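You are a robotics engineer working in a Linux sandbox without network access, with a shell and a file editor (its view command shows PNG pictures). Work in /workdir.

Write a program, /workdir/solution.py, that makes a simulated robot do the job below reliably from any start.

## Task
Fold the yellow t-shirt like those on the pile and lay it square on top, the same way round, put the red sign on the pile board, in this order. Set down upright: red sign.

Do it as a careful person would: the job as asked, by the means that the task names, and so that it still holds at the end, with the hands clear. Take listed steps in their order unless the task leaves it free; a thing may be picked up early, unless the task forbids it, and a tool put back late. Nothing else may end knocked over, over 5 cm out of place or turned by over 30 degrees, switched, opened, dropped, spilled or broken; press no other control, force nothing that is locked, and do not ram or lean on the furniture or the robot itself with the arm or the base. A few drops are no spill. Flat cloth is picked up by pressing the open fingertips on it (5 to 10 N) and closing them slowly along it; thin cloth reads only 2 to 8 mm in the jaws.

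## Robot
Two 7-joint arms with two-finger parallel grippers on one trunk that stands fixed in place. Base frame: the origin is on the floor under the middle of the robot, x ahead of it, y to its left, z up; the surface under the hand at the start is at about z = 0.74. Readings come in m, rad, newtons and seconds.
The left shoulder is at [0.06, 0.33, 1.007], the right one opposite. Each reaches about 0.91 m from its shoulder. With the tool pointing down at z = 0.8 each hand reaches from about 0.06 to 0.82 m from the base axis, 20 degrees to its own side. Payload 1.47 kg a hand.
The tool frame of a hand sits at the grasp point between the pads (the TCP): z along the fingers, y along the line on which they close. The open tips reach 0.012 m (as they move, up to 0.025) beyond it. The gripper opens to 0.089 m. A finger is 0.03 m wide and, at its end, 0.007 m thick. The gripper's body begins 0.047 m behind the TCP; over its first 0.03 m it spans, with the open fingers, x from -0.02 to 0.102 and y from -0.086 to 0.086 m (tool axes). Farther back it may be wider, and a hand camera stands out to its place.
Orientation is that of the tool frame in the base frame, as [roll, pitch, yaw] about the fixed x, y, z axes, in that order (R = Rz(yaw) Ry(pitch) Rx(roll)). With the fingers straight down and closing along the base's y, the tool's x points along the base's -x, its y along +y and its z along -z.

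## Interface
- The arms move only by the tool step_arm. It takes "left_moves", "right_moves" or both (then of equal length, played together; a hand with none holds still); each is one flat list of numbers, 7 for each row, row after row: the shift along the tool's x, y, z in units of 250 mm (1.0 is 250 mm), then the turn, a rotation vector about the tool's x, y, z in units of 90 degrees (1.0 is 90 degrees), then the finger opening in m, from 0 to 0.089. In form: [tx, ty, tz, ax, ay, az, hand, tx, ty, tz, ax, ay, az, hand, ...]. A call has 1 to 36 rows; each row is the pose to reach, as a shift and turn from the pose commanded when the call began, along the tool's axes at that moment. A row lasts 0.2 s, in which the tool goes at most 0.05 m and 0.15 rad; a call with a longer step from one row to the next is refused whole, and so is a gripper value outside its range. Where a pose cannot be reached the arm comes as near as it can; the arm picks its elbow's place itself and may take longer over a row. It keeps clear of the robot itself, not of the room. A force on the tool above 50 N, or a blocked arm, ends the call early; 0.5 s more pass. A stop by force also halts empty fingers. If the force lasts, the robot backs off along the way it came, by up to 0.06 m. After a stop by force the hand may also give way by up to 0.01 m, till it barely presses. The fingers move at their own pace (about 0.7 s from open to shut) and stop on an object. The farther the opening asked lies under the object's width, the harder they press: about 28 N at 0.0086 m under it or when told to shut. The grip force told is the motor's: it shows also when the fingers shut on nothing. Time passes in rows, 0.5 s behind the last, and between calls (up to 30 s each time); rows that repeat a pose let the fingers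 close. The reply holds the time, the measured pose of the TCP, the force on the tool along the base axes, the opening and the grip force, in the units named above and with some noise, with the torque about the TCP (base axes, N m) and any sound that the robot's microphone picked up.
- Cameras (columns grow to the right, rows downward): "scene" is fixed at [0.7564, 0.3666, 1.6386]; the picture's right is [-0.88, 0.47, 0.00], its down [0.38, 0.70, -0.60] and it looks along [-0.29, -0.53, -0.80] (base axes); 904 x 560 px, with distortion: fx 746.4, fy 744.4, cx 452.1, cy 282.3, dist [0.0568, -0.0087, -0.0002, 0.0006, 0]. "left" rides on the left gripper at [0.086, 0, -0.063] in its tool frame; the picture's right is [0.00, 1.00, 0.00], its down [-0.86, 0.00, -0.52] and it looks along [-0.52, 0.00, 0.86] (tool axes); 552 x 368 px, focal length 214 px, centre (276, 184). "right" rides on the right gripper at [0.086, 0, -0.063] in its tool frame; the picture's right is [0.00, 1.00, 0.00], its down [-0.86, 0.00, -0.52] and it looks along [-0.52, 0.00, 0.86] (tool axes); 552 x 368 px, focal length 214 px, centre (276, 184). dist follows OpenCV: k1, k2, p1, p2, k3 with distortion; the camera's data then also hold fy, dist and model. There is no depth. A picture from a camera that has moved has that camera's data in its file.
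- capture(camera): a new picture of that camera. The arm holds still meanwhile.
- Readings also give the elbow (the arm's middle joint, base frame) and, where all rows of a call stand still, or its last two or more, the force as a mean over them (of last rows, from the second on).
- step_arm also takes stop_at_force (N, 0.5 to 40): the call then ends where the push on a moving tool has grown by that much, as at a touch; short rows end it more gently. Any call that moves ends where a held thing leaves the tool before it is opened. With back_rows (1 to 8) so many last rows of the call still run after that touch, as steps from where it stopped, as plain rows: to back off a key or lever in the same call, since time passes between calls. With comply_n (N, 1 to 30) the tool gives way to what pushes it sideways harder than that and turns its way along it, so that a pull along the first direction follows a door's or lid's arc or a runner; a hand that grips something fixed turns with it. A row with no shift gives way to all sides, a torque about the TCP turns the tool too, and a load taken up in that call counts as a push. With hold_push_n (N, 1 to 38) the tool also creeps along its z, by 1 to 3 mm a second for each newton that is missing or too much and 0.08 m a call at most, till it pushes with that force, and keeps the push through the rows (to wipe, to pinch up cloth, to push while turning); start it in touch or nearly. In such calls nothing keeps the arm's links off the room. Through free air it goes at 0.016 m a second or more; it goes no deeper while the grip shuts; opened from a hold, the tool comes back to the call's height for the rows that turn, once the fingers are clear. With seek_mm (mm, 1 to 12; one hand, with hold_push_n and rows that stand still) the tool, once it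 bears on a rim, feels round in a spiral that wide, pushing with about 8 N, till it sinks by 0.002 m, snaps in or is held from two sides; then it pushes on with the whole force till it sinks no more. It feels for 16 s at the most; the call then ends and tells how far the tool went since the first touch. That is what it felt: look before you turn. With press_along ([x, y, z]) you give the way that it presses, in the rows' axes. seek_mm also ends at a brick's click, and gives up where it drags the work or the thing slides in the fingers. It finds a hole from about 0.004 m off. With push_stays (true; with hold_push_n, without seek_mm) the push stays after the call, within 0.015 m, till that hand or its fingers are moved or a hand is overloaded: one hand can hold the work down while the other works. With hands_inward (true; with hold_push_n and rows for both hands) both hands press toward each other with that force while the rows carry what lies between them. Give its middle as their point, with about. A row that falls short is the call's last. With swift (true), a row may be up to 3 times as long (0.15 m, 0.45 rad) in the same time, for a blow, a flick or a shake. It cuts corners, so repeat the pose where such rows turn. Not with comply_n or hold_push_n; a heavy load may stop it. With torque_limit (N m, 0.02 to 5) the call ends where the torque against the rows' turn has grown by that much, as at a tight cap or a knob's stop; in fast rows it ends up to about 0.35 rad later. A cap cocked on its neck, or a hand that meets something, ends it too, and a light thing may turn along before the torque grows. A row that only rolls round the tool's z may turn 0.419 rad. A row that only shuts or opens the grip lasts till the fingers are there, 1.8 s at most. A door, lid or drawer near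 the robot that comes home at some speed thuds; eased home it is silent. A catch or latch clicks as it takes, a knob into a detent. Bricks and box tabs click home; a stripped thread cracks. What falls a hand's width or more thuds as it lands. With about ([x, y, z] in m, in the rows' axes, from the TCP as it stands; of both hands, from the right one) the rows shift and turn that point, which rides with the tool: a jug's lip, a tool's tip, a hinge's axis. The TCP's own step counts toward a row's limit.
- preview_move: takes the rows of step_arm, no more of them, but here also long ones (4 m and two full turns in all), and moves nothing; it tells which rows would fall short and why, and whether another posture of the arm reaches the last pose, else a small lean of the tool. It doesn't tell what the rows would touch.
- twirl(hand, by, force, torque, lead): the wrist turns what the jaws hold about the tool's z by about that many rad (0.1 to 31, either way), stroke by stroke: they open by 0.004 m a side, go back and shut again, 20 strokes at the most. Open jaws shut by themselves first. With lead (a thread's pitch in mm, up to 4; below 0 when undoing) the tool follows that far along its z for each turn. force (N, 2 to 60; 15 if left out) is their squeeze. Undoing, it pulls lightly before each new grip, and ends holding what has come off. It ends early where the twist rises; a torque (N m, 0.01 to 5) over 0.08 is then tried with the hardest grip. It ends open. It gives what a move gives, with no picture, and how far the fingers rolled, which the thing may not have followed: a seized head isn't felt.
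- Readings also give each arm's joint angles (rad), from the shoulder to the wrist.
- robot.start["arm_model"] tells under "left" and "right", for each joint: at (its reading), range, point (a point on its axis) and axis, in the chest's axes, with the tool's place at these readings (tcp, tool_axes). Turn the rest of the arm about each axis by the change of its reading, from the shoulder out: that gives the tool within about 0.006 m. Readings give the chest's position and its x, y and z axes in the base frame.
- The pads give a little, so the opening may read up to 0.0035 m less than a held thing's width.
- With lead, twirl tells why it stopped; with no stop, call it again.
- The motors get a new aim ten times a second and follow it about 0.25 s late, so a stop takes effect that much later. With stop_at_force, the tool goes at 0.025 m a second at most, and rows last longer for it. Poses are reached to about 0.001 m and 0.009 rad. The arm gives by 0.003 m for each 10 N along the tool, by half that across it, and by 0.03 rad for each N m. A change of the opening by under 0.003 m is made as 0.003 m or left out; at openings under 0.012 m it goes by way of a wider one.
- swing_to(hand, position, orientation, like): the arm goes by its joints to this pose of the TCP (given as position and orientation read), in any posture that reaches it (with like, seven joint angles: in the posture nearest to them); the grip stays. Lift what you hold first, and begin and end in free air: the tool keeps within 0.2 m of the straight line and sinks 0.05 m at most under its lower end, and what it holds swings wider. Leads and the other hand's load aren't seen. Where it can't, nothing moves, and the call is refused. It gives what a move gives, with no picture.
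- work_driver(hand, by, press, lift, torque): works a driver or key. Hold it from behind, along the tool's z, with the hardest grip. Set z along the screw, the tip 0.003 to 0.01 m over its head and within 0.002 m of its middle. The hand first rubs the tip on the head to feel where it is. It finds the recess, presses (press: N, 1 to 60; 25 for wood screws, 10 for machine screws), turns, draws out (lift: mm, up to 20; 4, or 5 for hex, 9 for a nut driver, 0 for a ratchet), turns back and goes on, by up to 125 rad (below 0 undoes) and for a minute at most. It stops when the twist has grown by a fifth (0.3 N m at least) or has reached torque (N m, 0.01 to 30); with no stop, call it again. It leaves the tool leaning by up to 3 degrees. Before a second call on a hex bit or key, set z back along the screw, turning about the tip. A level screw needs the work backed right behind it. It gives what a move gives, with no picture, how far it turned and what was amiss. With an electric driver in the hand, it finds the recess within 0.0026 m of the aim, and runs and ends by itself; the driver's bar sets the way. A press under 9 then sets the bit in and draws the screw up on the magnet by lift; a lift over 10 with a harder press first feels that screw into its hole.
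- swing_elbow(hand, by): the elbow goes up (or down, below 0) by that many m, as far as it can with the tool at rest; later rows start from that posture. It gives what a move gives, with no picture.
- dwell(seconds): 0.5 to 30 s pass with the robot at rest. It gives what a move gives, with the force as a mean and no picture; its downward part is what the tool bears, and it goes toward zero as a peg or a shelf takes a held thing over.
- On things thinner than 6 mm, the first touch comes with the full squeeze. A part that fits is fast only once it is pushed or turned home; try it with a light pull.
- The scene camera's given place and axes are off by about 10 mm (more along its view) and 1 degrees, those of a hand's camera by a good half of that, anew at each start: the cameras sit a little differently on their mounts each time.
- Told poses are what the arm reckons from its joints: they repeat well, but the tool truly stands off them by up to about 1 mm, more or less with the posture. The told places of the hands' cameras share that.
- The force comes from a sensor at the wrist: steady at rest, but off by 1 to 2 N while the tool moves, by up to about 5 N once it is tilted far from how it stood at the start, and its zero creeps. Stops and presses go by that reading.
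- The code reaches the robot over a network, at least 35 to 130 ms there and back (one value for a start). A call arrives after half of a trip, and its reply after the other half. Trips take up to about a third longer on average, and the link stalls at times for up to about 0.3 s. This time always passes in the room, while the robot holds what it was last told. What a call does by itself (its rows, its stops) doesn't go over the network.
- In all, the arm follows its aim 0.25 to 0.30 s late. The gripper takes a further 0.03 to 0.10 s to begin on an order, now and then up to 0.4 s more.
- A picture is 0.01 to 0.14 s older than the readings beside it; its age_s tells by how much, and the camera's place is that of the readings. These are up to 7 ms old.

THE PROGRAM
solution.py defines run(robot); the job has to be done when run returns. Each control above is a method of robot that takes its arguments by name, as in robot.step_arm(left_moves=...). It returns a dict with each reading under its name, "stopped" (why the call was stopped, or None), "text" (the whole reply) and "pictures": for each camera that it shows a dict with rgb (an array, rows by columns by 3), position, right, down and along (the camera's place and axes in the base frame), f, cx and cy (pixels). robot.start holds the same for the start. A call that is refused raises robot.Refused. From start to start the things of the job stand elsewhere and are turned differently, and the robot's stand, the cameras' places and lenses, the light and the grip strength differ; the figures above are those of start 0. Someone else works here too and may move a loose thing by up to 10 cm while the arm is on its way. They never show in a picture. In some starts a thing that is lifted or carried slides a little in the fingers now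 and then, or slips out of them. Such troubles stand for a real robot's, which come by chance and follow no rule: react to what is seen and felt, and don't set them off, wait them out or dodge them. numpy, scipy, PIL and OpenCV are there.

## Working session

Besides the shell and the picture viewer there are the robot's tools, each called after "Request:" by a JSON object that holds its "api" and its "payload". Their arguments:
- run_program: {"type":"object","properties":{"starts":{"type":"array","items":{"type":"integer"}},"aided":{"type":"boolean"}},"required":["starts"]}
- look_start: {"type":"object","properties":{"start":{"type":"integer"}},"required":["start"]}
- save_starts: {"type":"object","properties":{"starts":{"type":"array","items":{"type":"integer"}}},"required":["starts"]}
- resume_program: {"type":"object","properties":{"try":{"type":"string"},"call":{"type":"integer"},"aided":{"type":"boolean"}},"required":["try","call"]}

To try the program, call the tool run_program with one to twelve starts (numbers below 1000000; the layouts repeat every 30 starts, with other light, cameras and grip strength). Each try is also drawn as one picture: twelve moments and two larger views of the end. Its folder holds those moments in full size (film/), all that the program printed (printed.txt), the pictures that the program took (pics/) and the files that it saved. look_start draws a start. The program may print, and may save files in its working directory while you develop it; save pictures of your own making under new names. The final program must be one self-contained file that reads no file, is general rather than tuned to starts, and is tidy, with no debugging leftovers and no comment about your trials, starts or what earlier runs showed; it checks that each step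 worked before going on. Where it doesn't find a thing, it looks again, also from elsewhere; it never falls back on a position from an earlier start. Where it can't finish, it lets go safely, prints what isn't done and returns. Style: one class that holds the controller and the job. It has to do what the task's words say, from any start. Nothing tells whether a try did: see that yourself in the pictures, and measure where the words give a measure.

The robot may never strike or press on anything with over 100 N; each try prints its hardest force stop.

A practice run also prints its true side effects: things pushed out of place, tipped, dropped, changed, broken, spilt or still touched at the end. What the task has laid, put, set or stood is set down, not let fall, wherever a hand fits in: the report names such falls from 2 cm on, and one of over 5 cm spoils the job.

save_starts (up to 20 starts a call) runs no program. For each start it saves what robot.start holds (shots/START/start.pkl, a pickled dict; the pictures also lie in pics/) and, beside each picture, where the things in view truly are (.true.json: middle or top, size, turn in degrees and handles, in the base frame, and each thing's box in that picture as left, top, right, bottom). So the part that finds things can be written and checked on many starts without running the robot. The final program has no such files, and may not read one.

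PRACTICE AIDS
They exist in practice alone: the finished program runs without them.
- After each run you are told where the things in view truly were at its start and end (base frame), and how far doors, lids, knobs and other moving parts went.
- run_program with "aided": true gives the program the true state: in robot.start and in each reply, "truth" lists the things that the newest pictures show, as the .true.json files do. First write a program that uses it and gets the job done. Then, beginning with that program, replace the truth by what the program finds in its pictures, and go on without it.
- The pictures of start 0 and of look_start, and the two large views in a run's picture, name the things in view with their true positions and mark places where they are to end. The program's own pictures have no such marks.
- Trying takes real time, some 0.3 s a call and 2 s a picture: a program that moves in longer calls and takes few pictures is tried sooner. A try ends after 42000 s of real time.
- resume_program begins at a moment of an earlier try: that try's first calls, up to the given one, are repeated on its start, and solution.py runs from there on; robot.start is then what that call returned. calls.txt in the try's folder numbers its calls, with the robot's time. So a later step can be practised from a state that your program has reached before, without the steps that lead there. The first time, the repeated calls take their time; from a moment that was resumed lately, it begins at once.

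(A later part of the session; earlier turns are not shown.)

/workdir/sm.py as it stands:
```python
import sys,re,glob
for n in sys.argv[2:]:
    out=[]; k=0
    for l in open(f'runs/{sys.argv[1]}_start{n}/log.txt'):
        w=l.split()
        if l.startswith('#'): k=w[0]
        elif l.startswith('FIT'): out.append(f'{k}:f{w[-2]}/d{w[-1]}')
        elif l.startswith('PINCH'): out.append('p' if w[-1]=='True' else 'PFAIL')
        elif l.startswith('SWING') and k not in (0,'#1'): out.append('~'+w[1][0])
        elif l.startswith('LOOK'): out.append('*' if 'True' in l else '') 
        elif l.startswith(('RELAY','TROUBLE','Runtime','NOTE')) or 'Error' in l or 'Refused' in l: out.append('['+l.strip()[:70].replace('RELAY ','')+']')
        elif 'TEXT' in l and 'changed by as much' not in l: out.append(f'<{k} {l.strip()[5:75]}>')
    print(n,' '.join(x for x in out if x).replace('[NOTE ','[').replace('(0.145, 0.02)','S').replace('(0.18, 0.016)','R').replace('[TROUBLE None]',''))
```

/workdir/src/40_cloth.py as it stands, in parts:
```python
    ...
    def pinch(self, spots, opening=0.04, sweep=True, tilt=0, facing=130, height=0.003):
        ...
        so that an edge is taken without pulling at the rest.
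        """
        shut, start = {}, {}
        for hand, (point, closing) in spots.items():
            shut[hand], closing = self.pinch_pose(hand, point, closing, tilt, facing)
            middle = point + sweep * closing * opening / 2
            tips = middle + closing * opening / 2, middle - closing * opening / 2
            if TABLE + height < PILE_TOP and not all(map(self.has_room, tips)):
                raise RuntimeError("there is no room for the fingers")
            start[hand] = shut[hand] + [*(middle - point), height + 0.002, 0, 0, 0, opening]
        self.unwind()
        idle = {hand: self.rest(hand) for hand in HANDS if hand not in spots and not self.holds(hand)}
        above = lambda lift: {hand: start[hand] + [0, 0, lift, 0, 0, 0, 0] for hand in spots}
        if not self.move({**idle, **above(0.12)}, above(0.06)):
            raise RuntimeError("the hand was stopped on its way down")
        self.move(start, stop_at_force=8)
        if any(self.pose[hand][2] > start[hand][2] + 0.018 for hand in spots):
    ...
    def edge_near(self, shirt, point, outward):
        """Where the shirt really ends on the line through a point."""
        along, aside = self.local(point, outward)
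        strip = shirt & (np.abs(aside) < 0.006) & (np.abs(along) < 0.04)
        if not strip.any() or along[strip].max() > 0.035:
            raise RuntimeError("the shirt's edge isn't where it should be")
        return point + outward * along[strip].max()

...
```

Request:
{"api": "run_program", "payload": {"starts": [1042,1045,1038,1040,1047,1020,1028,1039,1026,1032,1044,1027]}}

```text
start 1042: the program ran to its end; ended at 444 s after 195 calls; force stops 0; side effects: none; picture: runs/014_start1042/film.png
truly, at the start (base frame, m): yellow t-shirt middle [0.519, 0.132, 0.774], its own corners (two of the hem, then the upper outer ends) [[0.46, 0.126, 0.742], [0.501, 0.131, 0.741], [0.556, 0.034, 0.741], [0.473, 0.208, 0.741]], the middle of its top edge [0.612, 0.125, 0.741], 21% lying open; red sign middle [0.347, -0.19, 0.758], turned -90.0 degrees; pile board top [0.578, -0.258, 0.749], turned -75.0 degrees; shirt basket middle [0.617, 0.426, 0.765], turned -80.0 degrees; folded yellow t-shirt middle [0.621, -0.241, 0.78], turned -73.0 degrees; pile board middle [0.578, -0.258, 0.744], turned -75.0 degrees
truly, at the end (base frame, m): yellow t-shirt middle [0.613, -0.243, 0.803], its own corners (two of the hem, then the upper outer ends) [[0.69, -0.216, 0.798], [0.708, -0.293, 0.803], [0.643, -0.209, 0.8], [0.691, -0.24, 0.803]], the middle of its top edge [0.725, -0.22, 0.792], 30% lying open; red sign middle [0.445, -0.277, 0.767], turned -74.0 degrees; folded yellow t-shirt middle [0.62, -0.241, 0.78], turned -73.0 degrees; pile board middle [0.577, -0.258, 0.744], turned -75.0 degrees; folded yellow t-shirt middle [0.617, -0.249, 0.759], turned -76.0 degrees; shirt basket middle [0.617, 0.426, 0.765], turned -80.0 degrees

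start 1045: the program ran to its end; ended at 1466 s after 539 calls; force stops 0; side effects: none; picture: runs/014_start1045/film.png
truly, at the start (base frame, m): yellow t-shirt middle [0.511, 0.078, 0.774], its own corners (two of the hem, then the upper outer ends) [[0.57, 0.084, 0.742], [0.529, 0.079, 0.741], [0.474, 0.176, 0.741], [0.557, 0.002, 0.741]], the middle of its top edge [0.418, 0.085, 0.741], 20% lying open; red sign middle [0.347, -0.24, 0.758], turned -90.0 degrees; pile board top [0.591, -0.288, 0.749], turned -103.0 degrees; folded yellow t-shirt middle [0.637, -0.294, 0.78], turned -102.0 degrees; folded yellow t-shirt middle [0.63, -0.299, 0.759], turned -105.0 degrees; pile board middle [0.591, -0.288, 0.744], turned -103.0 degrees
truly, at the end (base frame, m): yellow t-shirt middle [0.622, -0.288, 0.807], its own corners (two of the hem, then the upper outer ends) [[0.709, -0.204, 0.794], [0.664, -0.357, 0.808], [0.661, -0.232, 0.816], [0.664, -0.332, 0.816]], the middle of its top edge [0.732, -0.322, 0.792], 28% lying open; red sign middle [0.461, -0.247, 0.767], turned -103.0 degrees; folded yellow t-shirt middle [0.636, -0.294, 0.78], turned -102.0 degrees; pile board middle [0.591, -0.288, 0.744], turned -103.0 degrees; folded yellow t-shirt middle [0.63, -0.299, 0.759], turned -105.0 degrees; shirt basket middle [0.627, 0.348, 0.765], turned -98.0 degrees

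start 1038: the program ran to its end; ended at 462 s after 199 calls; force stops 0; side effects: none; picture: runs/014_start1038/film.png
truly, at the start (base frame, m): yellow t-shirt middle [0.511, 0.078, 0.774], its own corners (two of the hem, then the upper outer ends) [[0.57, 0.084, 0.742], [0.529, 0.079, 0.741], [0.474, 0.176, 0.741], [0.557, 0.002, 0.741]], the middle of its top edge [0.418, 0.085, 0.741], 20% lying open; red sign middle [0.347, -0.24, 0.758], turned -90.0 degrees; pile board top [0.582, -0.327, 0.749], turned -71.0 degrees; folded yellow t-shirt middle [0.624, -0.308, 0.78], turned -70.0 degrees; pile board middle [0.582, -0.327, 0.744], turned -71.0 degrees; folded yellow t-shirt middle [0.62, -0.315, 0.759], turned -72.0 degrees
truly, at the end (base frame, m): yellow t-shirt middle [0.615, -0.305, 0.805], its own corners (two of the hem, then the upper outer ends) [[0.676, -0.254, 0.817], [0.707, -0.301, 0.813], [0.634, -0.247, 0.808], [0.637, -0.306, 0.809]], the middle of its top edge [0.711, -0.273, 0.8], 25% lying open; red sign middle [0.45, -0.347, 0.767], turned -70.0 degrees; shirt basket middle [0.549, 0.364, 0.765], turned -71.0 degrees; folded yellow t-shirt middle [0.623, -0.308, 0.78], turned -70.0 degrees; pile board middle [0.582, -0.327, 0.744], turned -71.0 degrees; folded yellow t-shirt middle [0.62, -0.315, 0.759], turned -72.0 degrees

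start 1040: the program ran to its end; ended at 397 s after 172 calls; force stops 0; side effects: none; picture: runs/014_start1040/film.png
truly, at the start (base frame, m): yellow t-shirt middle [0.569, 0.082, 0.774], its own corners (two of the hem, then the upper outer ends) [[0.51, 0.076, 0.742], [0.551, 0.081, 0.741], [0.606, -0.016, 0.741], [0.523, 0.158, 0.741]], the middle of its top edge [0.662, 0.075, 0.741], 21% lying open; red sign middle [0.397, -0.24, 0.758], turned -90.0 degrees; pile board top [0.615, -0.328, 0.749], turned -82.0 degrees; folded yellow t-shirt middle [0.66, -0.317, 0.78], turned -81.0 degrees; pile board middle [0.615, -0.328, 0.744], turned -82.0 degrees
truly, at the end (base frame, m): yellow t-shirt middle [0.657, -0.319, 0.805], its own corners (two of the hem, then the upper outer ends) [[0.751, -0.287, 0.799], [0.746, -0.381, 0.801], [0.711, -0.364, 0.807], [0.706, -0.342, 0.816]], the middle of its top edge [0.764, -0.288, 0.793], 28% lying open; red sign middle [0.485, -0.345, 0.767], turned -81.0 degrees; folded yellow t-shirt middle [0.66, -0.317, 0.78], turned -81.0 degrees; pile board middle [0.615, -0.328, 0.744], turned -82.0 degrees; folded yellow t-shirt middle [0.656, -0.324, 0.759], turned -84.0 degrees; shirt basket middle [0.689, 0.417, 0.765], turned -96.0 degrees

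start 1047: the program ran to its end; ended at 866 s after 367 calls; force stops 0; side effects: none; picture: runs/014_start1047/film.png
truly, at the start (base frame, m): yellow t-shirt middle [0.519, 0.082, 0.774], its own corners (two of the hem, then the upper outer ends) [[0.46, 0.076, 0.742], [0.501, 0.081, 0.741], [0.556, -0.016, 0.741], [0.473, 0.158, 0.741]], the middle of its top edge [0.612, 0.075, 0.741], 21% lying open; red sign middle [0.347, -0.265, 0.758], turned -96.0 degrees; pile board top [0.581, -0.302, 0.749], turned -79.0 degrees; folded yellow t-shirt middle [0.625, -0.289, 0.78], turned -78.0 degrees; pile board middle [0.581, -0.302, 0.744], turned -79.0 degrees; folded yellow t-shirt middle [0.621, -0.296, 0.759], turned -81.0 degrees
truly, at the end (base frame, m): yellow t-shirt middle [0.619, -0.29, 0.805], its own corners (two of the hem, then the upper outer ends) [[0.712, -0.237, 0.795], [0.73, -0.301, 0.798], [0.64, -0.237, 0.808], [0.68, -0.322, 0.814]], the middle of its top edge [0.724, -0.279, 0.8], 26% lying open; red sign middle [0.451, -0.327, 0.767], turned -77.0 degrees; folded yellow t-shirt middle [0.624, -0.289, 0.78], turned -78.0 degrees; pile board middle [0.581, -0.302, 0.744], turned -79.0 degrees; shirt basket middle [0.603, 0.456, 0.765], turned -93.0 degrees; folded yellow t-shirt middle [0.62, -0.296, 0.759], turned -81.0 degrees

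start 1020: the program ran to its end; ended at 1833 s after 659 calls; force stops 0; side effects: none; picture: runs/014_start1020/film.png
truly, at the start (base frame, m): yellow t-shirt middle [0.561, 0.078, 0.774], its own corners (two of the hem, then the upper outer ends) [[0.62, 0.084, 0.742], [0.579, 0.079, 0.741], [0.524, 0.176, 0.741], [0.607, 0.002, 0.741]], the middle of its top edge [0.468, 0.085, 0.741], 20% lying open; red sign middle [0.397, -0.24, 0.758], turned -90.0 degrees; pile board top [0.637, -0.315, 0.749], turned -98.0 degrees; pile board middle [0.637, -0.315, 0.744], turned -98.0 degrees; folded yellow t-shirt middle [0.684, -0.316, 0.78], turned -97.0 degrees; folded yellow t-shirt middle [0.677, -0.322, 0.759], turned -99.0 degrees; shirt basket middle [0.585, 0.359, 0.765], turned -71.0 degrees
truly, at the end (base frame, m): yellow t-shirt middle [0.521, -0.002, 0.746], its own corners (two of the hem, then the upper outer ends) [[0.426, 0.235, 0.778], [0.612, 0.023, 0.756], [0.415, -0.256, 0.755], [0.716, 0.121, 0.744]], the middle of its top edge [0.626, -0.123, 0.743], 65% lying open; red sign middle [0.408, -0.497, 0.758], turned -90.0 degrees; pile board top [0.637, -0.315, 0.749], turned -98.0 degrees; shirt basket middle [0.584, 0.36, 0.765], turned -72.0 degrees; folded yellow t-shirt middle [0.684, -0.316, 0.78], turned -97.0 degrees; pile board middle [0.637, -0.315, 0.744], turned -98.0 degrees; folded yellow t-shirt middle [0.677, -0.322, 0.759], turned -99.0 degrees
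truly, parts that move: label printer lid turns from 0 (shut) to 100 (open) degrees: -0 at the start, -0 to -0 on the way, -0 at the end

start 1028: the program ran to its end; ended at 934 s after 370 calls; force stops 0; side effects: none; picture: runs/014_start1028/film.png
truly, at the start (base frame, m): yellow t-shirt middle [0.611, 0.128, 0.774], its own corners (two of the hem, then the upper outer ends) [[0.67, 0.134, 0.742], [0.629, 0.129, 0.741], [0.574, 0.226, 0.741], [0.657, 0.052, 0.741]], the middle of its top edge [0.518, 0.135, 0.741], 20% lying open; red sign middle [0.447, -0.19, 0.758], turned -90.0 degrees; pile board top [0.709, -0.239, 0.749], turned -92.0 degrees; shirt basket middle [0.655, 0.425, 0.765], turned -105.0 degrees
truly, at the end (base frame, m): yellow t-shirt middle [0.741, -0.233, 0.806], its own corners (two of the hem, then the upper outer ends) [[0.813, -0.187, 0.793], [0.812, -0.275, 0.805], [0.779, -0.217, 0.799], [0.806, -0.203, 0.798]], the middle of its top edge [0.857, -0.244, 0.792], 29% lying open; red sign middle [0.574, -0.229, 0.767], turned -92.0 degrees; shirt basket middle [0.655, 0.425, 0.765], turned -105.0 degrees; folded yellow t-shirt middle [0.754, -0.235, 0.78], turned -91.0 degrees; pile board middle [0.709, -0.239, 0.744], turned -92.0 degrees; folded yellow t-shirt middle [0.749, -0.241, 0.759], turned -94.0 degrees

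start 1039: the program ran to its end; ended at 410 s after 178 calls; force stops 0; side effects: none; picture: runs/014_start1039/film.png
truly, at the start (base frame, m): yellow t-shirt middle [0.511, 0.078, 0.774], its own corners (two of the hem, then the upper outer ends) [[0.57, 0.084, 0.742], [0.529, 0.079, 0.741], [0.474, 0.176, 0.741], [0.557, 0.002, 0.741]], the middle of its top edge [0.418, 0.085, 0.741], 20% lying open; red sign middle [0.348, -0.238, 0.758], turned -84.0 degrees; pile board top [0.604, -0.308, 0.749], turned -68.0 degrees; folded yellow t-shirt middle [0.645, -0.287, 0.78], turned -67.0 degrees; pile board middle [0.604, -0.308, 0.744], turned -68.0 degrees; folded yellow t-shirt middle [0.642, -0.294, 0.759], turned -70.0 degrees
truly, at the end (base frame, m): yellow t-shirt middle [0.629, -0.29, 0.806], its own corners (two of the hem, then the upper outer ends) [[0.688, -0.252, 0.798], [0.715, -0.27, 0.8], [0.65, -0.249, 0.815], [0.676, -0.304, 0.818]], the middle of its top edge [0.726, -0.237, 0.792], 28% lying open; red sign middle [0.466, -0.337, 0.767], turned -67.0 degrees; shirt basket middle [0.588, 0.379, 0.765], turned -89.0 degrees; folded yellow t-shirt middle [0.644, -0.287, 0.78], turned -67.0 degrees; pile board middle [0.604, -0.308, 0.744], turned -68.0 degrees; folded yellow t-shirt middle [0.642, -0.294, 0.759], turned -70.0 degrees

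start 1026: the program ran to its end; ended at 1107 s after 442 calls; force stops 0; side effects: none; picture: runs/014_start1026/film.png
truly, at the start (base frame, m): yellow t-shirt middle [0.511, 0.078, 0.774], its own corners (two of the hem, then the upper outer ends) [[0.57, 0.084, 0.742], [0.529, 0.079, 0.741], [0.474, 0.176, 0.741], [0.557, 0.002, 0.741]], the middle of its top edge [0.418, 0.085, 0.741], 20% lying open; red sign middle [0.346, -0.245, 0.758], turned -94.0 degrees; pile board top [0.611, -0.306, 0.749], turned -104.0 degrees; folded yellow t-shirt middle [0.657, -0.313, 0.78], turned -103.0 degrees; pile board middle [0.611, -0.306, 0.744], turned -104.0 degrees; folded yellow t-shirt middle [0.65, -0.317, 0.759], turned -105.0 degrees
truly, at the end (base frame, m): yellow t-shirt middle [0.648, -0.309, 0.805], its own corners (two of the hem, then the upper outer ends) [[0.736, -0.324, 0.802], [0.736, -0.355, 0.798], [0.685, -0.273, 0.811], [0.691, -0.354, 0.805]], the middle of its top edge [0.751, -0.326, 0.792], 27% lying open; red sign middle [0.481, -0.274, 0.767], turned -102.0 degrees; shirt basket middle [0.537, 0.432, 0.765], turned -101.0 degrees; folded yellow t-shirt middle [0.657, -0.312, 0.78], turned -103.0 degrees; pile board middle [0.611, -0.306, 0.744], turned -104.0 degrees; folded yellow t-shirt middle [0.65, -0.317, 0.759], turned -105.0 degrees

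start 1032: the program ran to its end; ended at 1856 s after 712 calls; force stops 0; side effects: none; picture: runs/014_start1032/film.png
truly, at the start (base frame, m): yellow t-shirt middle [0.611, 0.128, 0.774], its own corners (two of the hem, then the upper outer ends) [[0.67, 0.134, 0.742], [0.629, 0.129, 0.741], [0.574, 0.226, 0.741], [0.657, 0.052, 0.741]], the middle of its top edge [0.518, 0.135, 0.741], 20% lying open; red sign middle [0.447, -0.19, 0.758], turned -90.0 degrees; pile board top [0.691, -0.243, 0.749], turned -107.0 degrees
truly, at the end (base frame, m): yellow t-shirt middle [0.721, -0.225, 0.804], its own corners (two of the hem, then the upper outer ends) [[0.799, -0.167, 0.768], [0.731, -0.335, 0.801], [0.762, -0.208, 0.804], [0.784, -0.249, 0.792]], the middle of its top edge [0.835, -0.28, 0.792], 34% lying open; red sign middle [0.562, -0.162, 0.767], turned -112.0 degrees; pile board middle [0.685, -0.226, 0.744], turned -112.0 degrees; folded yellow t-shirt middle [0.722, -0.242, 0.759], turned -113.0 degrees; shirt basket middle [0.72, 0.427, 0.765], turned -109.0 degrees

start 1044: the program ran to its end; ended at 462 s after 197 calls; force stops 0; side effects: none; picture: runs/014_start1044/film.png
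truly, at the start (base frame, m): yellow t-shirt middle [0.511, 0.178, 0.774], its own corners (two of the hem, then the upper outer ends) [[0.57, 0.184, 0.742], [0.529, 0.179, 0.741], [0.474, 0.276, 0.741], [0.557, 0.102, 0.741]], the middle of its top edge [0.418, 0.185, 0.741], 20% lying open; red sign middle [0.346, -0.178, 0.758], turned -107.0 degrees; pile board top [0.584, -0.222, 0.749], turned -86.0 degrees; folded yellow t-shirt middle [0.629, -0.214, 0.78], turned -85.0 degrees; pile board middle [0.584, -0.222, 0.744], turned -86.0 degrees; folded yellow t-shirt middle [0.624, -0.221, 0.759], turned -88.0 degrees
truly, at the end (base frame, m): yellow t-shirt middle [0.622, -0.213, 0.806], its own corners (two of the hem, then the upper outer ends) [[0.69, -0.207, 0.797], [0.701, -0.238, 0.798], [0.669, -0.203, 0.804], [0.628, -0.243, 0.819]], the middle of its top edge [0.743, -0.202, 0.79], 27% lying open; red sign middle [0.452, -0.229, 0.767], turned -84.0 degrees; folded yellow t-shirt middle [0.629, -0.214, 0.78], turned -85.0 degrees; pile board middle [0.584, -0.222, 0.744], turned -86.0 degrees; folded yellow t-shirt middle [0.624, -0.221, 0.759], turned -88.0 degrees; shirt basket middle [0.628, 0.478, 0.765], turned -98.0 degrees

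start 1027: the program ran to its end; ended at 1821 s after 1016 calls; force stops 0; side effects: none; picture: runs/014_start1027/film.png
truly, at the start (base frame, m): yellow t-shirt middle [0.569, 0.182, 0.774], its own corners (two of the hem, then the upper outer ends) [[0.51, 0.176, 0.742], [0.551, 0.181, 0.741], [0.606, 0.084, 0.741], [0.523, 0.258, 0.741]], the middle of its top edge [0.662, 0.175, 0.741], 21% lying open; red sign middle [0.397, -0.14, 0.758], turned -90.0 degrees; pile board top [0.644, -0.226, 0.749], turned -75.0 degrees; pile board middle [0.644, -0.226, 0.744], turned -75.0 degrees; folded yellow t-shirt middle [0.688, -0.209, 0.78], turned -73.0 degrees; folded yellow t-shirt middle [0.684, -0.216, 0.759], turned -76.0 degrees
truly, at the end (base frame, m): yellow t-shirt middle [0.474, 0.091, 0.754], its own corners (two of the hem, then the upper outer ends) [[0.629, 0.205, 0.745], [0.441, 0.342, 0.754], [0.483, 0.05, 0.747], [0.486, -0.108, 0.746]], the middle of its top edge [0.45, -0.082, 0.769], 43% lying open; red sign middle [0.409, -0.35, 0.758], turned -90.0 degrees; pile board top [0.644, -0.226, 0.749], turned -75.0 degrees; folded yellow t-shirt middle [0.688, -0.209, 0.78], turned -73.0 degrees; pile board middle [0.644, -0.226, 0.744], turned -75.0 degrees; folded yellow t-shirt middle [0.684, -0.216, 0.759], turned -76.0 degrees; shirt basket middle [0.691, 0.513, 0.765], turned -93.0 degrees
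```

```bash
cd /workdir && python sm.py 014 1042 1045 1038 1040 1047 1020 1028 1039 1026 1032 1044 1027 | sed -e 's/TROUBLE /T:/g' -e 's/there is no room for the fingers/noroom/g' -e "s/the shirt's edge isn't where it should be/noedge/g" | cut -c1-3300; python piles.py 014 | cut -c1-90
```

```text
1042 #33:f3.758/d1.0 p p p #56:f0.84/d0.062 [S] p #66:f0.326/d0.213 p p #82:f0.684/d0.043 p p [aside 0.043] [shifted] #95:f0.585/d0.033 [S] p #105:f0.094/d0.245 [R] p #115:f0.027/d0.221 p p p p PFAIL p [package [0.207 0.187] fill 0.90 misfit 0.019] p [offset 0.014] [Done.]
1045 #33:f3.761/d1.109 p p p #56:f0.936/d0.197 p p #72:f1.194/d0.327 ~l p p p #97:f0.363/d0.174 ~r p p #115:f0.668/d0.045 ~l p p [aside 0.101] [shifted] #130:f0.671/d0.112 p p #146:f0.822/d0.1 [T:noedge] #151:f0.807/d0.101 p p #167:f0.898/d0.599 ~l p p p #192:f0.817/d0.172 p p #208:f0.867/d0.092 [S] ~l p * #220:f0.096/d0.222 p p * #236:f0.919/d0.063 [S] p #246:f0.141/d0.252 p p #262:f0.557/d0.032 ~l p p [aside 0.110] [shifted] * #277:f0.713/d0.116 p p #293:f0.979/d0.259 p p ~l p #317:f1.057/d0.263 p p p #340:f0.311/d0.193 ~l ~r p p #360:f0.589/d0.041 p p [aside 0.102] [shifted] #373:f0.647/d0.124 p p #389:f0.792/d0.064 [S] ~l p * #401:f0.223/d0.238 p p * #417:f0.668/d0.062 ~l p p [aside 0.104] [shifted] * #432:f0.668/d0.084 [S] p #442:f0.056/d0.206 [R] p #452:f0.052/d0.229 [R] p #462:f0.038/d0.218 p p p p p [package [0.213 0.184] fill 0.86 misfit 0.025] p [offset 0.013] ~r [Done.]
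1038 #37:f3.814/d1.106 p p p #59:f0.73/d0.227 p p #75:f0.7/d0.178 ~l p p * #93:f0.496/d0.032 p p [aside 0.025] [shifted] * #106:f0.537/d0.04 [S] p #116:f0.107/d0.262 [R] p #126:f0.031/d0.224 p p p p p [package [0.205 0.171] fill 0.90 misfit 0.018] p [offset 0.006] [Done.]
1040 #33:f3.741/d1.0 p p p #56:f0.79/d0.088 p p [aside 0.028] [shifted] #69:f0.738/d0.039 [S] p #79:f0.13/d0.226 [R] p #89:f0.043/d0.234 [R] p #99:f0.032/d0.241 p p p p p [package [0.215 0.178] fill 0.89 misfit 0.019] p [offset 0.013] [Done.]
1047 #33:f3.88/d2.0 p p p * #56:f0.709/d0.043 [S] p #66:f0.057/d0.233 [R] p #76:f0.022/d0.229 p p p p PFAIL p [Starting over: the load slipped or the arm was stopped] [T:the load slipped or the arm was stopped] #135:f3.018/d0.94 p p p #158:f0.135/d0.192 [R] p #168:f0.08/d0.213 [R] p #178:f0.034/d0.215 p p p p p [package [0.212 0.194] fill 0.87 misfit 0.024] p [offset 0.022] p  #247:f3.74/d0.398 p p p * #270:f0.518/d0.021 [S] ~l ~r p #284:f0.036/d0.226 [R] p #294:f0.014/d0.221 p p p p p [package [0.224 0.179] fill 0.88 misfit 0.022] p [offset 0.007] [Done.]
1020 #33:f3.801/d1.106 p p p #55:f0.582/d0.248 p p * #70:f0.374/d0.057 ~l p p [aside -0.070] [shifted] * #85:f0.411/d0.072 [S] p #95:f0.106/d0.253 [R] p #105:f0.032/d0.223 p p p p PFAIL p [package [0.206 0.16 ] fill 0.90 misfit 0.028] [Starting over: the shirt isn't folded neatly] [T:the shirt isn't folded neatly] #168:f3.394/d0.242 p p p #191:f0.494/d0.027 p p [aside 0.099] [shifted] #204:f0.588/d0.081 [S] p * #214:f0.051/d0.245 p p #230:f1.219/d0.079 [T:noedge] ~l #237:f1.221/d0.077 [T:noedge] #242:f1.206/d0.077 [T:noedge] #247:f1.192/d0.079 p p p #270:f0.777/d0.46 p p ~l p * #295:f0.591/d0.133 ~r p p #313:f0.484/d0.052 p p [aside -0.071] [shifted] #326:f0.447/d0.068 [S] p * #336:f0.045/d0.242 p p * #351:f0.522/d0.049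 ~l p p [aside 0.095] [shifted] * #366:f0.703/d0.072 [S] p #376:f0.063/d0.239 [R] p #386:f0.028/d0.228 p p p p p [package [0.205 0.163] fill 0.94 misfit 0.026] p <#441 stopped in row 23 (left hand): the held thing left the tool; the comma> [Starting over: the load slipped or the arm was stopped] [T:the load slipped or the arm was stopped] ~l #451:f4.921/d0.869 p p [T:the shirt's lowest corner couldn't be pinched] #475:f5.87/d0.83 p p ~l p #499:f0.904/d1.173 p p p #522:f0.772/d0.452 ~r p p #540:f1.048/d0.28 p p ~l p #564:f1.079/d0.35 p p p #586:f0.911/d0.121 ~r p p ~l p #613:f1.383/d1.157 p p p #636:f0.346/d0.183 ~r p p [Starting over: the shirt couldn't be spread] [T:the shirt couldn't be spread] [Starting over: the shirt couldn't be spread] [T:the shirt couldn't be spread] [Starting over: the shirt couldn't be spread] [T:the shirt couldn't be spread] [Stopped: the shirt couldn't be folded] [Not done: the shirt isn't folded neatly on the pile; the sign isn]
1028 #33:f3.77/d1.085 p p p #56:f1.084/d0.241 p p #72:f0.553/d0.036 p p [aside -0.074] [shifted] #84:f0.554/d0.051 [T:noedge] ~l #91:f0.553/d0.051 [T:noedge] #96:f0.559/d0.051 p p #112:f0.981/d0.144 p p p #135:f1.21/d0.551 p p ~l p * #160:f1.404/d0.241 p p p * #182:f0.272/d0.192 ~r p p * #199:f0.541/d0.097 [T:noedge] * #204:f0.544/d0.097 [T:noedge] * #209:f0.54/d0.098 [T:noedge] * #214:f0.542/d0.097 p p #230:f0.256/d0.252 ~l p p * #248:f0.47/d0.036 p p [aside -0.057] [shifted] * #260:f0.413/d0.066 [S] PFAIL * #267:f0.411/d0.074 [(0.145, 0.026)] p #277:f0.099/d0.244 [R] p #287:f0.043/d0.23 [R] p #297:f0.026/d0.209 p p p p p [package [0.211 0.171] fill 0.92 misfit 0.018] p [offset 0.013] [Done.]
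1039 #33:f3.859/d1.114 p p p #55:f0.668/d0.254 p p * #70:f0.428/d0.057 ~l p p [aside -0.050] [shifted] * #85:f0.452/d0.066 [S] p #95:f0.121/d0.207 [R] p #105:f0.034/d0.231 p p p p p [package [0.203 0.178] fill 0.94 misfit 0.022] p [offset 0.012] [Done.]
1026 #33:f3.935/d1.142 p p p #56:f0.544/d0.245 p p * #71:f0.481/d0.076 [S] ~l p #83:f0.059/d0.23 [R] p #93:f0.018/d0.225 p p p p p [package [0.206 0.174] fill 0.92 misfit 0.018] p [offset 0.020] p  #163:f3.979/d0.853 p p p #185:f0.983/d0.067 [S] p * #195:f0.077/d0.262 p p * #211:f0.989/d0.052 [T:noedge] ~l * #218:f1.035/d0.05 [T:noedge] * #223:f1.04/d0.051 [T:noedge] * #228:f1.035/d0.05 p p p #250:f1.605/d0.238 ~r p p ~l p #277:f0.542/d0.213 p p * #292:f0.693/d0.259 p p * #308:f0.597/d0.086 [S] ~l p #320:f0.222/d0.224 p p #336:f0.612/d0.035 p p [aside 0.052] [shifted] * #349:f0.555/d0.032 [S] p #359:f0.069/d0.25 [R] p #369:f0.032/d0.231 p p p p p [package [0.212 0.176] fill 0.89 misfit 0.020] p [offset 0.010] [Done.]
1032 #33:f3.816/d1.092 p p p #56:f0.508/d0.243 p p #72:f0.47/d0.051 [S] p #82:f0.048/d0.211 [R] p #92:f0.018/d0.223 p p p p p [package [0.208 0.17 ] fill 0.90 misfit 0.022] p <#147 stopped in row 23 (left hand): the held thing left the tool; the comma> [Starting over: the load slipped or the arm was stopped] [T:the load slipped or the arm was stopped] ~l #157:f4.004/d0.809 p p [T:the shirt's lowest corner couldn't be pinched] #181:f3.497/d0.938 p p p #203:f1.483/d0.49 p p p #226:f1.818/d0.52 p p p #249:f1.322/d0.332 ~r p p p #274:f0.547/d0.025 p p [aside -0.041] [shifted] #286:f0.501/d0.024 [S] p * #296:f0.059/d0.244 p p * #312:f0.788/d0.038 [S] ~l p #324:f0.065/d0.244 [R] p #334:f0.035/d0.225 p p p p p [package [0.218 0.188] fill 0.87 misfit 0.024] p <#389 stopped in row 24 (left hand): the held thing left the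 tool; the comma> [Starting over: the load slipped or the arm was stopped] [T:the load slipped or the arm was stopped] ~l #399:f5.79/d0.853 p p p * #422:f0.207/d0.182 p p * #437:f0.478/d0.039 ~l p p [aside 0.112] [shifted] * #451:f0.639/d0.067 [S] p #461:f0.038/d0.219 [R] p #471:f0.028/d0.216 p p p p p [package [0.211 0.192] fill 0.88 misfit 0.023] p <#526 stopped in row 23 (left hand): the held thing left the tool; the comma> [Starting over: the load slipped or the arm was stopped] [T:the load slipped or the arm was stopped] ~l #536:f4.51/d0.87 p [T:the shirt doesn't lie free on the table] ~r #551:f4.82/d0.823 p p p #573:f2.355/d0.206 p p ~l p * #598:f0.474/d0.036 ~r p p [aside 0.120] [shifted] * #612:f0.69/d0.085 [S] PFAIL * #619:f0.686/d0.088 [(0.145, 0.026)] p #629:f0.097/d0.229 [R] p #639:f0.034/d0.222 p p p p p [package [0.216 0.206] fill 0.88 misfit 0.025] p [offset 0.023] [Not done: the shirt isn't folded neatly on the pile]
1044 #33:f3.844/d1.125 p p p #55:f1.05/d0.244 p p ~l p #79:f1.138/d0.281 p p p * #102:f0.468/d0.038 [S] ~r p #114:f0.061/d0.227 [R] p #124:f0.032/d0.227 p p p p p [package [0.21 0.16] fill 0.90 misfit 0.027] p [offset 0.013] [Done.]
1027 #35:f3.824/d2.0 p p p #58:f0.72/d0.058 p p [aside 0.005] [shifted] #70:f0.796/d0.043 [S] p #80:f0.108/d0.224 [R] p #90:f0.028/d0.233 p p p p p [Starting over: the load slipped or the arm was stopped] [T:the load slipped or the arm was stopped] ~r #144:f2.791/d0.936 p p p #167:f0.979/d0.257 p p ~l p #192:f0.969/d0.549 ~r p p p #217:f1.151/d0.5 [T:the hands would meet] #222:f1.159/d0.427 [T:the hands would meet] #227:f1.157/d0.424 [T:the hands would meet] #232:f1.16/d0.42 [T:the hands would meet] #237:f1.15/d0.494 [T:the hands would meet] #242:f1.161/d0.428 [T:the hands would meet] #247:f1.157/d0.502 [T:the hands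 would meet] #252:f1.168/d0.496 [T:the hands would meet] #257:f1.156/d0.423 [T:the hands would meet] #262:f1.163/d0.427 [T:the hands would meet] #267:f1.158/d0.422 [T:the hands would meet] #272:f1.159/d0.421 [T:the hands would meet] #277:f1.158/d0.422 [T:the hands would meet] #282:f1.153/d0.507 [T:the hands would meet] #287:f1.153/d0.499 [T:the hands would meet] #292:f1.156/d0.245 [T:the hands would meet] #297:f1.15/d0.469 [T:the hands would meet] #302:f1.159/d0.517 [T:the hands would meet] #307:f1.152/d0.422 [T:the hands would meet] #312:f1.157/d0.492 [T:the hands would meet] #317:f1.155/d0.482 [T:the hands would meet] #322:f1.161/d0.416 [T:the hands would meet] #327:f1.153/d0.498 [T:the hands would meet] #332:f1.162/d0.514 [T:the hands would meet] #337:f1.158/d0.423 [T:the hands would meet] #342:f1.158/d0.512 [T:the hands would meet] #347:f1.155/d0.501 [T:the hands would meet] #352:f1.163/d0.422 [T:the hands would meet] #357:f1.159/d0.422 [T:the hands would meet] #362:f1.166/d0.427 [T:the hands would meet] #367:f1.158/d0.502 [T:the hands would meet] #372:f1.159/d0.417 [T:the hands would meet] #377:f1.152/d0.493 [T:the hands would meet] #382:f1.162/d0.425 [T:the hands would meet] #387:f1.158/d0.441 [T:the hands would meet] #392:f1.167/d0.427 [T:the hands would meet] #397:f1.163/d0.426 [T:the hands would meet] #402:f1.16/d0.517 [T:the hands would meet] #407:f1.155/d0.502 [T:the hands would meet] #412:f1.162/d0.421 [T:the hands would meet] #417:f1.149/d0.498 [T:the hands would meet] #422:f1.169/d0.426 [T:the hands would meet] #427:f1.157/d0.511 [T:the hands would meet] #432:f1.163/d0.419 [T:the hands would meet] #437:f1.154/d0.497 [T:the hands would meet] #442:f1.164/d0.421 [T:the hands would meet] #447:f1.158/d0.495 [T:the hands would meet] #452:f1.161/d0.418 [T:the hands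 would meet] #457:f1.15/d0.498 [T:the hands would meet] #462:f1.164/d0.426 [T:the hands would meet] #467:f1.153/d0.499 [T:the hands would meet] #472:f1.168/d0.426 [T:the hands would meet] #477:f1.156/d0.496 ~r [T:the hands would meet] #484:f1.164/d0.422 [T:the hands would meet] #489:f1.157/d0.492 [T:the hands would meet] #494:f1.163/d0.257 [T:the hands would meet] #499:f1.153/d0.421 [T:the hands would meet] #504:f1.159/d0.426 [T:the hands would meet] #509:f1.155/d0.423 [T:the hands would meet] #514:f1.154/d0.485 [T:the hands would meet] #519:f1.161/d0.257 [T:the hands would meet] #524:f1.155/d0.493 [T:the hands would meet] #529:f1.161/d0.416 [T:the hands would meet] #534:f1.158/d0.497 [T:the hands would meet] #539:f1.148/d0.496 [T:the hands would meet] #544:f1.166/d0.424 [T:the hands would meet] #549:f1.154/d0.501 [T:the hands would meet] #554:f1.165/d0.425 [T:th
014_start1026 star 13 5 past far 7 near 6 left 20 right -3
014_start1026 star 8 5 past far -3 near 3 left 10 right -2
014_start1028 star 7 4 past far 4 near 12 left 7 right 6
014_start1032 star 25 9 past far 7 near 13 left 23 right 15
014_start1038 star 10 2 past far -2 near 0 left 6 right 2
014_start1039 star 4 -1 past far 0 near 12 left 7 right 1
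014_start1040 star 9 13 past far 11 near 0 left 11 right 6
014_start1042 star 15 6 past far 3 near 9 left 10 right 13
014_start1044 star 20 7 past far 8 near 2 left -1 right -2
014_start1045 star 5 0 past far 1 near 10 left 12 right -2
014_start1047 star 13 -6 past far 7 near 6 left 7 right 22
014_start1047 star 5 -1 past far 0 near 0 left 6 right 3
```

```bash
cd /workdir && for p in "1032 140 148" "1032 386 390" "1020 438 442"; do set -- $p; echo == $1; grep SURVEY runs/014_start$1/log.txt; sed -n "/^#$2 /,/^#$3 /p" runs/014_start$1/log.txt | cut -c1-270; done; echo; for n in 1047 1027; do echo == $n; grep -B9 -m1 "Starting over" runs/014_start$n/log.txt | cut -c1-270; done; echo; sed -n '/^#215 /,/^#222 /p' runs/014_start1027/log.txt | cut -c1-270
```

```text
== 1032
SURVEY 0.39 0.08399999999999996 (array([ 0.73585403, -0.24872433]), array([ 0.95577908, -0.29408561]), array([0.21600604, 0.18527409]))
#140 pic right
#141 t=320.8 real=2 n=7 | l [0.611, 0.263, 1.063] w=0.0888 g=0.0 f=[0.1, 0.2, -0.3] q=[0.6, 0.4, -0.8, 1.4, 0.6, 1.5, -1.8] | r [0.61, -0.094, 1.063] w=0.0888 g=0.0 f=[0.6, 0.0, -0.4] q=[-0.5, 0.6, 1.1, 1.4, -0.2, 1.3, -1.0]
#142 pic left
#143 pic right
LOOK area 0.032 star False lane 0.086
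NOTE package [0.208 0.17 ] fill 0.90 misfit 0.022
#144 t=327.3 real=7 n=27 | l [0.608, 0.152, 0.841] w=0.0499 g=0.0 f=[0.2, 0.3, -0.2] q=[1.1, 0.8, -1.1, 1.7, 1.0, 1.2, 1.2] | r [0.605, 0.026, 0.84] w=0.0499 g=0.1 f=[0.6, -0.2, -0.3] q=[0.3, 0.7, 0.4, 1.5, -0.2, 0.9, 2.2]
#145 t=330.4 real=35 n=2 | l [0.608, 0.151, 0.781] w=0.0504 g=0.1 f=[0.3, 0.1, 0.6] q=[1.1, 0.9, -1.0, 1.8, 1.1, 1.1, 1.2] | r [0.605, 0.026, 0.781] w=0.0499 g=0.3 f=[0.1, -0.1, 0.0] q=[0.3, 0.8, 0.3, 1.5, -0.2, 0.8, 2.3]
#146 t=332.6 real=60 n=8 | l [0.584, 0.151, 0.777] w=0.0085 g=9.9 f=[1.5, -0.1, 5.8] q=[1.2, 0.9, -1.0, 1.9, 1.1, 1.0, 1.1] | r [0.583, 0.029, 0.777] w=0.0085 g=20.8 f=[2.2, -0.2, 5.7] q=[0.3, 0.8, 0.3, 1.6, -0.2, 0.7, 2.3]
PINCH {'left': [0.582, 0.152, 0.999, -0.052], 'right': [0.58, 0.028, 0.999, -0.052]} True
#147 t=338.3 real=125 n=36 | l [0.798, -0.174, 1.023] w=0.0 g=17.0 f=[0.1, 0.3, -0.5] q=[0.9, 1.3, -0.8, 0.6, 1.6, 0.2, 1.0] | r [0.818, -0.343, 1.029] w=0.0076 g=18.7 f=[-0.2, -0.1, -0.8] q=[0.3, 0.5, -0.5, 1.7, -0.7, -0.1, 2.6]
      TEXT stopped in row 23 (left hand): the held thing left the tool; the commanded pose is now the measured one
NOTE Starting over: the load slipped or the arm was stopped
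TROUBLE the load slipped or the arm was stopped
#148 t=345.6 real=130 n=32 | l [0.55, 0.465, 1.054] w=0.0867 g=0.0 f=[0.3, 0.1, -0.2] q=[0.8, 0.2, -1.2, 1.7, 0.2, 1.4, -2.0]
== 1032
SURVEY 0.39 0.08399999999999996 (array([ 0.73585403, -0.24872433]), array([ 0.95577908, -0.29408561]), array([0.21600604, 0.18527409]))
#386 t=988.9 real=4 n=27 | l [0.615, 0.159, 0.84] w=0.0497 g=0.1 f=[0.4, -0.3, 0.2] q=[0.2, 0.5, 0.0, 1.8, 0.2, 0.8, 1.7] | r [0.608, 0.035, 0.841] w=0.0497 g=0.1 f=[0.2, 0.0, -0.5] q=[0.4, 0.7, 0.2, 1.4, 0.0, 0.9, 2.1]
#387 t=992.0 real=12 n=2 | l [0.615, 0.158, 0.78] w=0.0497 g=0.1 f=[0.3, -0.4, 0.5] q=[0.2, 0.6, 0.0, 1.8, 0.2, 0.7, 1.7] | r [0.609, 0.033, 0.781] w=0.0497 g=0.1 f=[0.2, -0.2, -0.1] q=[0.4, 0.8, 0.2, 1.4, -0.0, 0.8, 2.1]
#388 t=994.5 real=32 n=8 | l [0.592, 0.158, 0.775] w=0.0076 g=8.7 f=[2.1, 0.1, 5.2] q=[0.2, 0.5, 0.0, 1.9, 0.2, 0.7, 1.7] | r [0.586, 0.035, 0.776] w=0.008 g=17.2 f=[2.1, -0.5, 5.6] q=[0.4, 0.8, 0.2, 1.6, 0.0, 0.8, 2.1]
PINCH {'left': [0.59, 0.158, 1.0, 0.003], 'right': [0.584, 0.034, 1.0, 0.003]} True
#389 t=999.9 real=69 n=36 | l [0.798, -0.174, 1.026] w=0.0 g=16.9 f=[0.4, -0.1, 0.2] q=[0.6, 1.2, -0.0, 0.8, -0.1, -0.1, 2.0] | r [0.827, -0.343, 1.032] w=0.006 g=13.5 f=[-0.1, 0.2, -0.9] q=[0.3, 0.6, -0.4, 1.7, -0.3, -0.1, 2.3]
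      TEXT stopped in row 24 (left hand): the held thing left the tool; the commanded pose is now the measured one
NOTE Starting over: the load slipped or the arm was stopped
TROUBLE the load slipped or the arm was stopped
#390 t=1007.4 real=73 n=32 | l [0.55, 0.466, 1.055] w=0.0867 g=0.1 f=[0.2, -0.3, 0.2] q=[-1.5, 0.7, 1.7, 1.6, -0.7, 1.6, -1.4]
== 1020
SURVEY 0.338 0.0020000000000000018 (array([ 0.68224609, -0.31703076]), array([ 0.99227783, -0.12403511]), array([0.21706077, 0.18357141]))
#438 t=1130.2 real=4 n=27 | l [0.552, 0.061, 0.842] w=0.0496 g=0.1 f=[-0.6, -0.1, -1.7] q=[0.2, 0.4, 0.3, 1.9, 0.0, 0.8, 2.0] | r [0.551, -0.066, 0.841] w=0.0496 g=0.1 f=[-0.3, -0.2, 0.3] q=[0.0, 0.4, 0.5, 1.9, -0.1, 0.8, 2.1]
#439 t=1133.3 real=13 n=2 | l [0.553, 0.059, 0.781] w=0.0496 g=0.1 f=[-0.9, -0.5, -1.1] q=[0.2, 0.5, 0.3, 1.9, -0.0, 0.6, 2.0] | r [0.551, -0.066, 0.78] w=0.0496 g=0.2 f=[-0.2, -0.2, 0.6] q=[0.0, 0.6, 0.4, 1.9, -0.2, 0.6, 2.1]
#440 t=1135.6 real=25 n=8 | l [0.531, 0.058, 0.775] w=0.0076 g=18.6 f=[1.2, 0.3, 5.5] q=[0.2, 0.5, 0.3, 2.0, -0.0, 0.6, 2.1] | r [0.528, -0.065, 0.775] w=0.0084 g=26.9 f=[1.3, -0.5, 5.4] q=[0.1, 0.5, 0.4, 2.0, -0.2, 0.6, 2.1]
PINCH {'left': [0.528, 0.059, 1.0, 0.018], 'right': [0.526, -0.066, 1.0, 0.018]} True
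#441 t=1140.9 real=59 n=35 | l [0.758, -0.226, 1.018] w=0.0 g=22.4 f=[-0.6, 0.6, -1.6] q=[0.6, 1.2, -0.0, 0.8, -0.5, -0.1, 2.6] | r [0.782, -0.394, 1.025] w=0.0076 g=25.1 f=[-0.2, 0.1, -0.1] q=[-0.4, 0.4, 0.5, 1.9, 0.3, -0.2, 1.2]
      TEXT stopped in row 23 (left hand): the held thing left the tool; the commanded pose is now the measured one
NOTE Starting over: the load slipped or the arm was stopped
TROUBLE the load slipped or the arm was stopped
#442 t=1148.9 real=73 n=33 | l [0.498, 0.384, 1.056] w=0.0868 g=0.1 f=[-0.5, -0.1, -1.2] q=[-1.5, 0.9, 2.0, 1.9, -0.8, 1.7, -1.0]

== 1047
#122 t=264.7 real=3 n=10 | l [0.509, 0.245, 1.063] w=0.0889 g=0.0 f=[0.2, -0.1, -0.2] q=[0.1, -0.1, -0.1, 1.9, 0.4, 1.3, -1.6] | r [0.508, -0.112, 1.064] w=0.0889 g=0.0 f=[-0.5, -0.2, 0.5] q=[-0.0, -0.0, 0.3, 1.9, 0.4, 1.2, -1.4]
#123 pic left
#124 pic right
LOOK area 0.0629 star False lane 0.074
#125 t=268.1 real=3 n=12 | l [0.715, 0.144, 0.836] w=0.0399 g=0.0 f=[0.8, -0.2, 0.6] q=[0.1, 0.6, 0.2, 1.8, 1.0, 0.3, -1.5] | r [0.716, 0.026, 0.837] w=0.0395 g=0.0 f=[-0.3, 0.0, 0.5] q=[0.3, 0.8, 0.3, 1.6, 0.3, 0.1, -0.7]
#126 t=271.2 real=14 n=2 | l [0.717, 0.144, 0.777] w=0.0399 g=0.0 f=[0.7, 0.0, 0.8] q=[0.0, 0.8, 0.3, 1.7, 1.1, 0.2, -1.7] | r [0.718, 0.025, 0.777] w=0.0395 g=0.1 f=[0.0, 0.0, 0.5] q=[0.2, 0.9, 0.3, 1.6, 0.3, 0.0, -0.7]
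#127 t=273.4 real=44 n=8 | l [0.707, 0.129, 0.772] w=0.0032 g=20.4 f=[1.2, 1.3, 4.8] q=[0.1, 0.8, 0.3, 1.7, 1.2, 0.2, -1.7] | r [0.708, 0.042, 0.772] w=0.001 g=22.0 f=[-0.2, -0.9, 3.9] q=[0.3, 0.9, 0.3, 1.6, 0.3, -0.0, -0.7]
PINCH {'left': [0.704, 0.129, 0.72, 0.694], 'right': [0.706, 0.041, 0.694, -0.72]} True
#128 t=276.8 real=95 n=14 | l [0.359, 0.138, 0.792] w=0.0028 g=20.7 f=[0.8, -0.2, 0.3] q=[0.2, -0.0, 0.2, 2.7, 1.2, 0.6, -1.5] | r [0.358, 0.023, 0.794] w=0.0007 g=20.4 f=[0.0, -0.5, 0.0] q=[0.0, 0.3, 0.8, 2.5, 1.2, 0.2, -1.1]
NOTE Starting over: the load slipped or the arm was stopped
== 1027
#129 t=288.4 real=1 n=1 | l [0.558, 0.313, 1.063] w=0.0889 g=0.1 f=[0.3, -0.1, -0.1] q=[0.1, 0.1, -0.2, 1.7, 0.4, 1.4, -1.8] | r [0.557, -0.045, 1.063] w=0.0889 g=0.1 f=[0.3, -0.3, -0.6] q=[-0.6, 0.5, 1.3, 1.6, -0.2, 1.2, -0.9]
#130 pic left
#131 pic right
LOOK area 0.0635 star False lane 0.146
#132 t=291.7 real=3 n=12 | l [0.759, 0.226, 0.836] w=0.04 g=0.0 f=[0.4, -0.1, -0.2] q=[0.1, 0.7, -0.0, 1.6, 1.1, 0.5, -1.5] | r [0.764, 0.106, 0.838] w=0.0395 g=0.0 f=[0.7, -0.2, -0.8] q=[0.2, 1.2, 0.6, 1.0, -0.5, 0.4, -0.2]
#133 t=294.7 real=12 n=2 | l [0.761, 0.227, 0.777] w=0.04 g=0.0 f=[0.2, -0.1, -0.2] q=[0.1, 0.8, -0.0, 1.6, 1.2, 0.4, -1.7] | r [0.764, 0.105, 0.776] w=0.0395 g=0.2 f=[0.4, -0.2, -0.7] q=[0.2, 1.3, 0.6, 0.9, -0.5, 0.3, -0.2]
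#134 t=297.1 real=32 n=8 | l [0.753, 0.207, 0.772] w=0.0029 g=20.5 f=[-0.4, 1.3, 5.3] q=[0.1, 0.8, 0.0, 1.6, 1.3, 0.4, -1.7] | r [0.756, 0.124, 0.771] w=0.0013 g=15.4 f=[1.1, -1.6, 3.6] q=[0.3, 1.3, 0.6, 0.9, -0.5, 0.3, -0.1]
PINCH {'left': [0.75, 0.209, 0.667, 0.745], 'right': [0.751, 0.121, 0.745, -0.667]} True
#135 t=300.5 real=53 n=14 | l [0.394, 0.195, 0.79] w=0.0029 g=20.7 f=[0.6, -0.1, 0.0] q=[0.3, 0.0, -0.1, 2.6, 1.0, 0.7, -1.5] | r [0.4, 0.082, 0.79] w=0.0008 g=13.4 f=[0.6, -0.1, -0.9] q=[-0.2, 0.6, 0.9, 2.3, -0.3, 0.1, 0.0]
NOTE Starting over: the load slipped or the arm was stopped

#215 t=562.6 real=5 n=5 | l [0.557, 0.312, 1.063] w=0.0889 g=0.1 f=[0.1, 0.2, -0.3] q=[0.3, 0.1, -0.4, 1.7, 0.4, 1.4, -1.8] | r [0.559, -0.045, 1.063] w=0.0889 g=0.1 f=[0.3, -0.4, -0.7] q=[0.6, 0.2, -0.2, 1.6, 0.4, 1.2, -1.3]
#216 pic left
#217 pic right
LOOK area 0.0614 star False lane 0.146
FIT [ 0.351 -0.071  1.013] 1.151 0.5
TROUBLE the hands would meet
#218 t=565.1 real=1 n=8 | l [0.498, 0.527, 1.055] w=0.0889 g=0.1 f=[0.2, 0.2, 0.0] q=[0.1, 0.0, -0.5, 1.8, 0.0, 1.4, -2.0]
#219 t=567.2 real=1 n=7 | r [0.498, -0.234, 1.055] w=0.0889 g=0.0 f=[-0.2, -0.2, 0.4] q=[0.5, -0.1, -0.2, 1.9, -0.0, 1.3, -1.3]
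#220 t=569.6 real=1 n=5 | l [0.558, 0.325, 1.063] w=0.0889 g=0.0 f=[0.3, 0.3, -0.1] q=[0.2, 0.1, -0.4, 1.7, 0.4, 1.4, -1.8] | r [0.558, -0.033, 1.062] w=0.0889 g=0.1 f=[0.2, -0.4, -0.4] q=[0.6, 0.2, -0.2, 1.6, 0.4, 1.3, -1.3]
#221 pic left
#222 pic right
```

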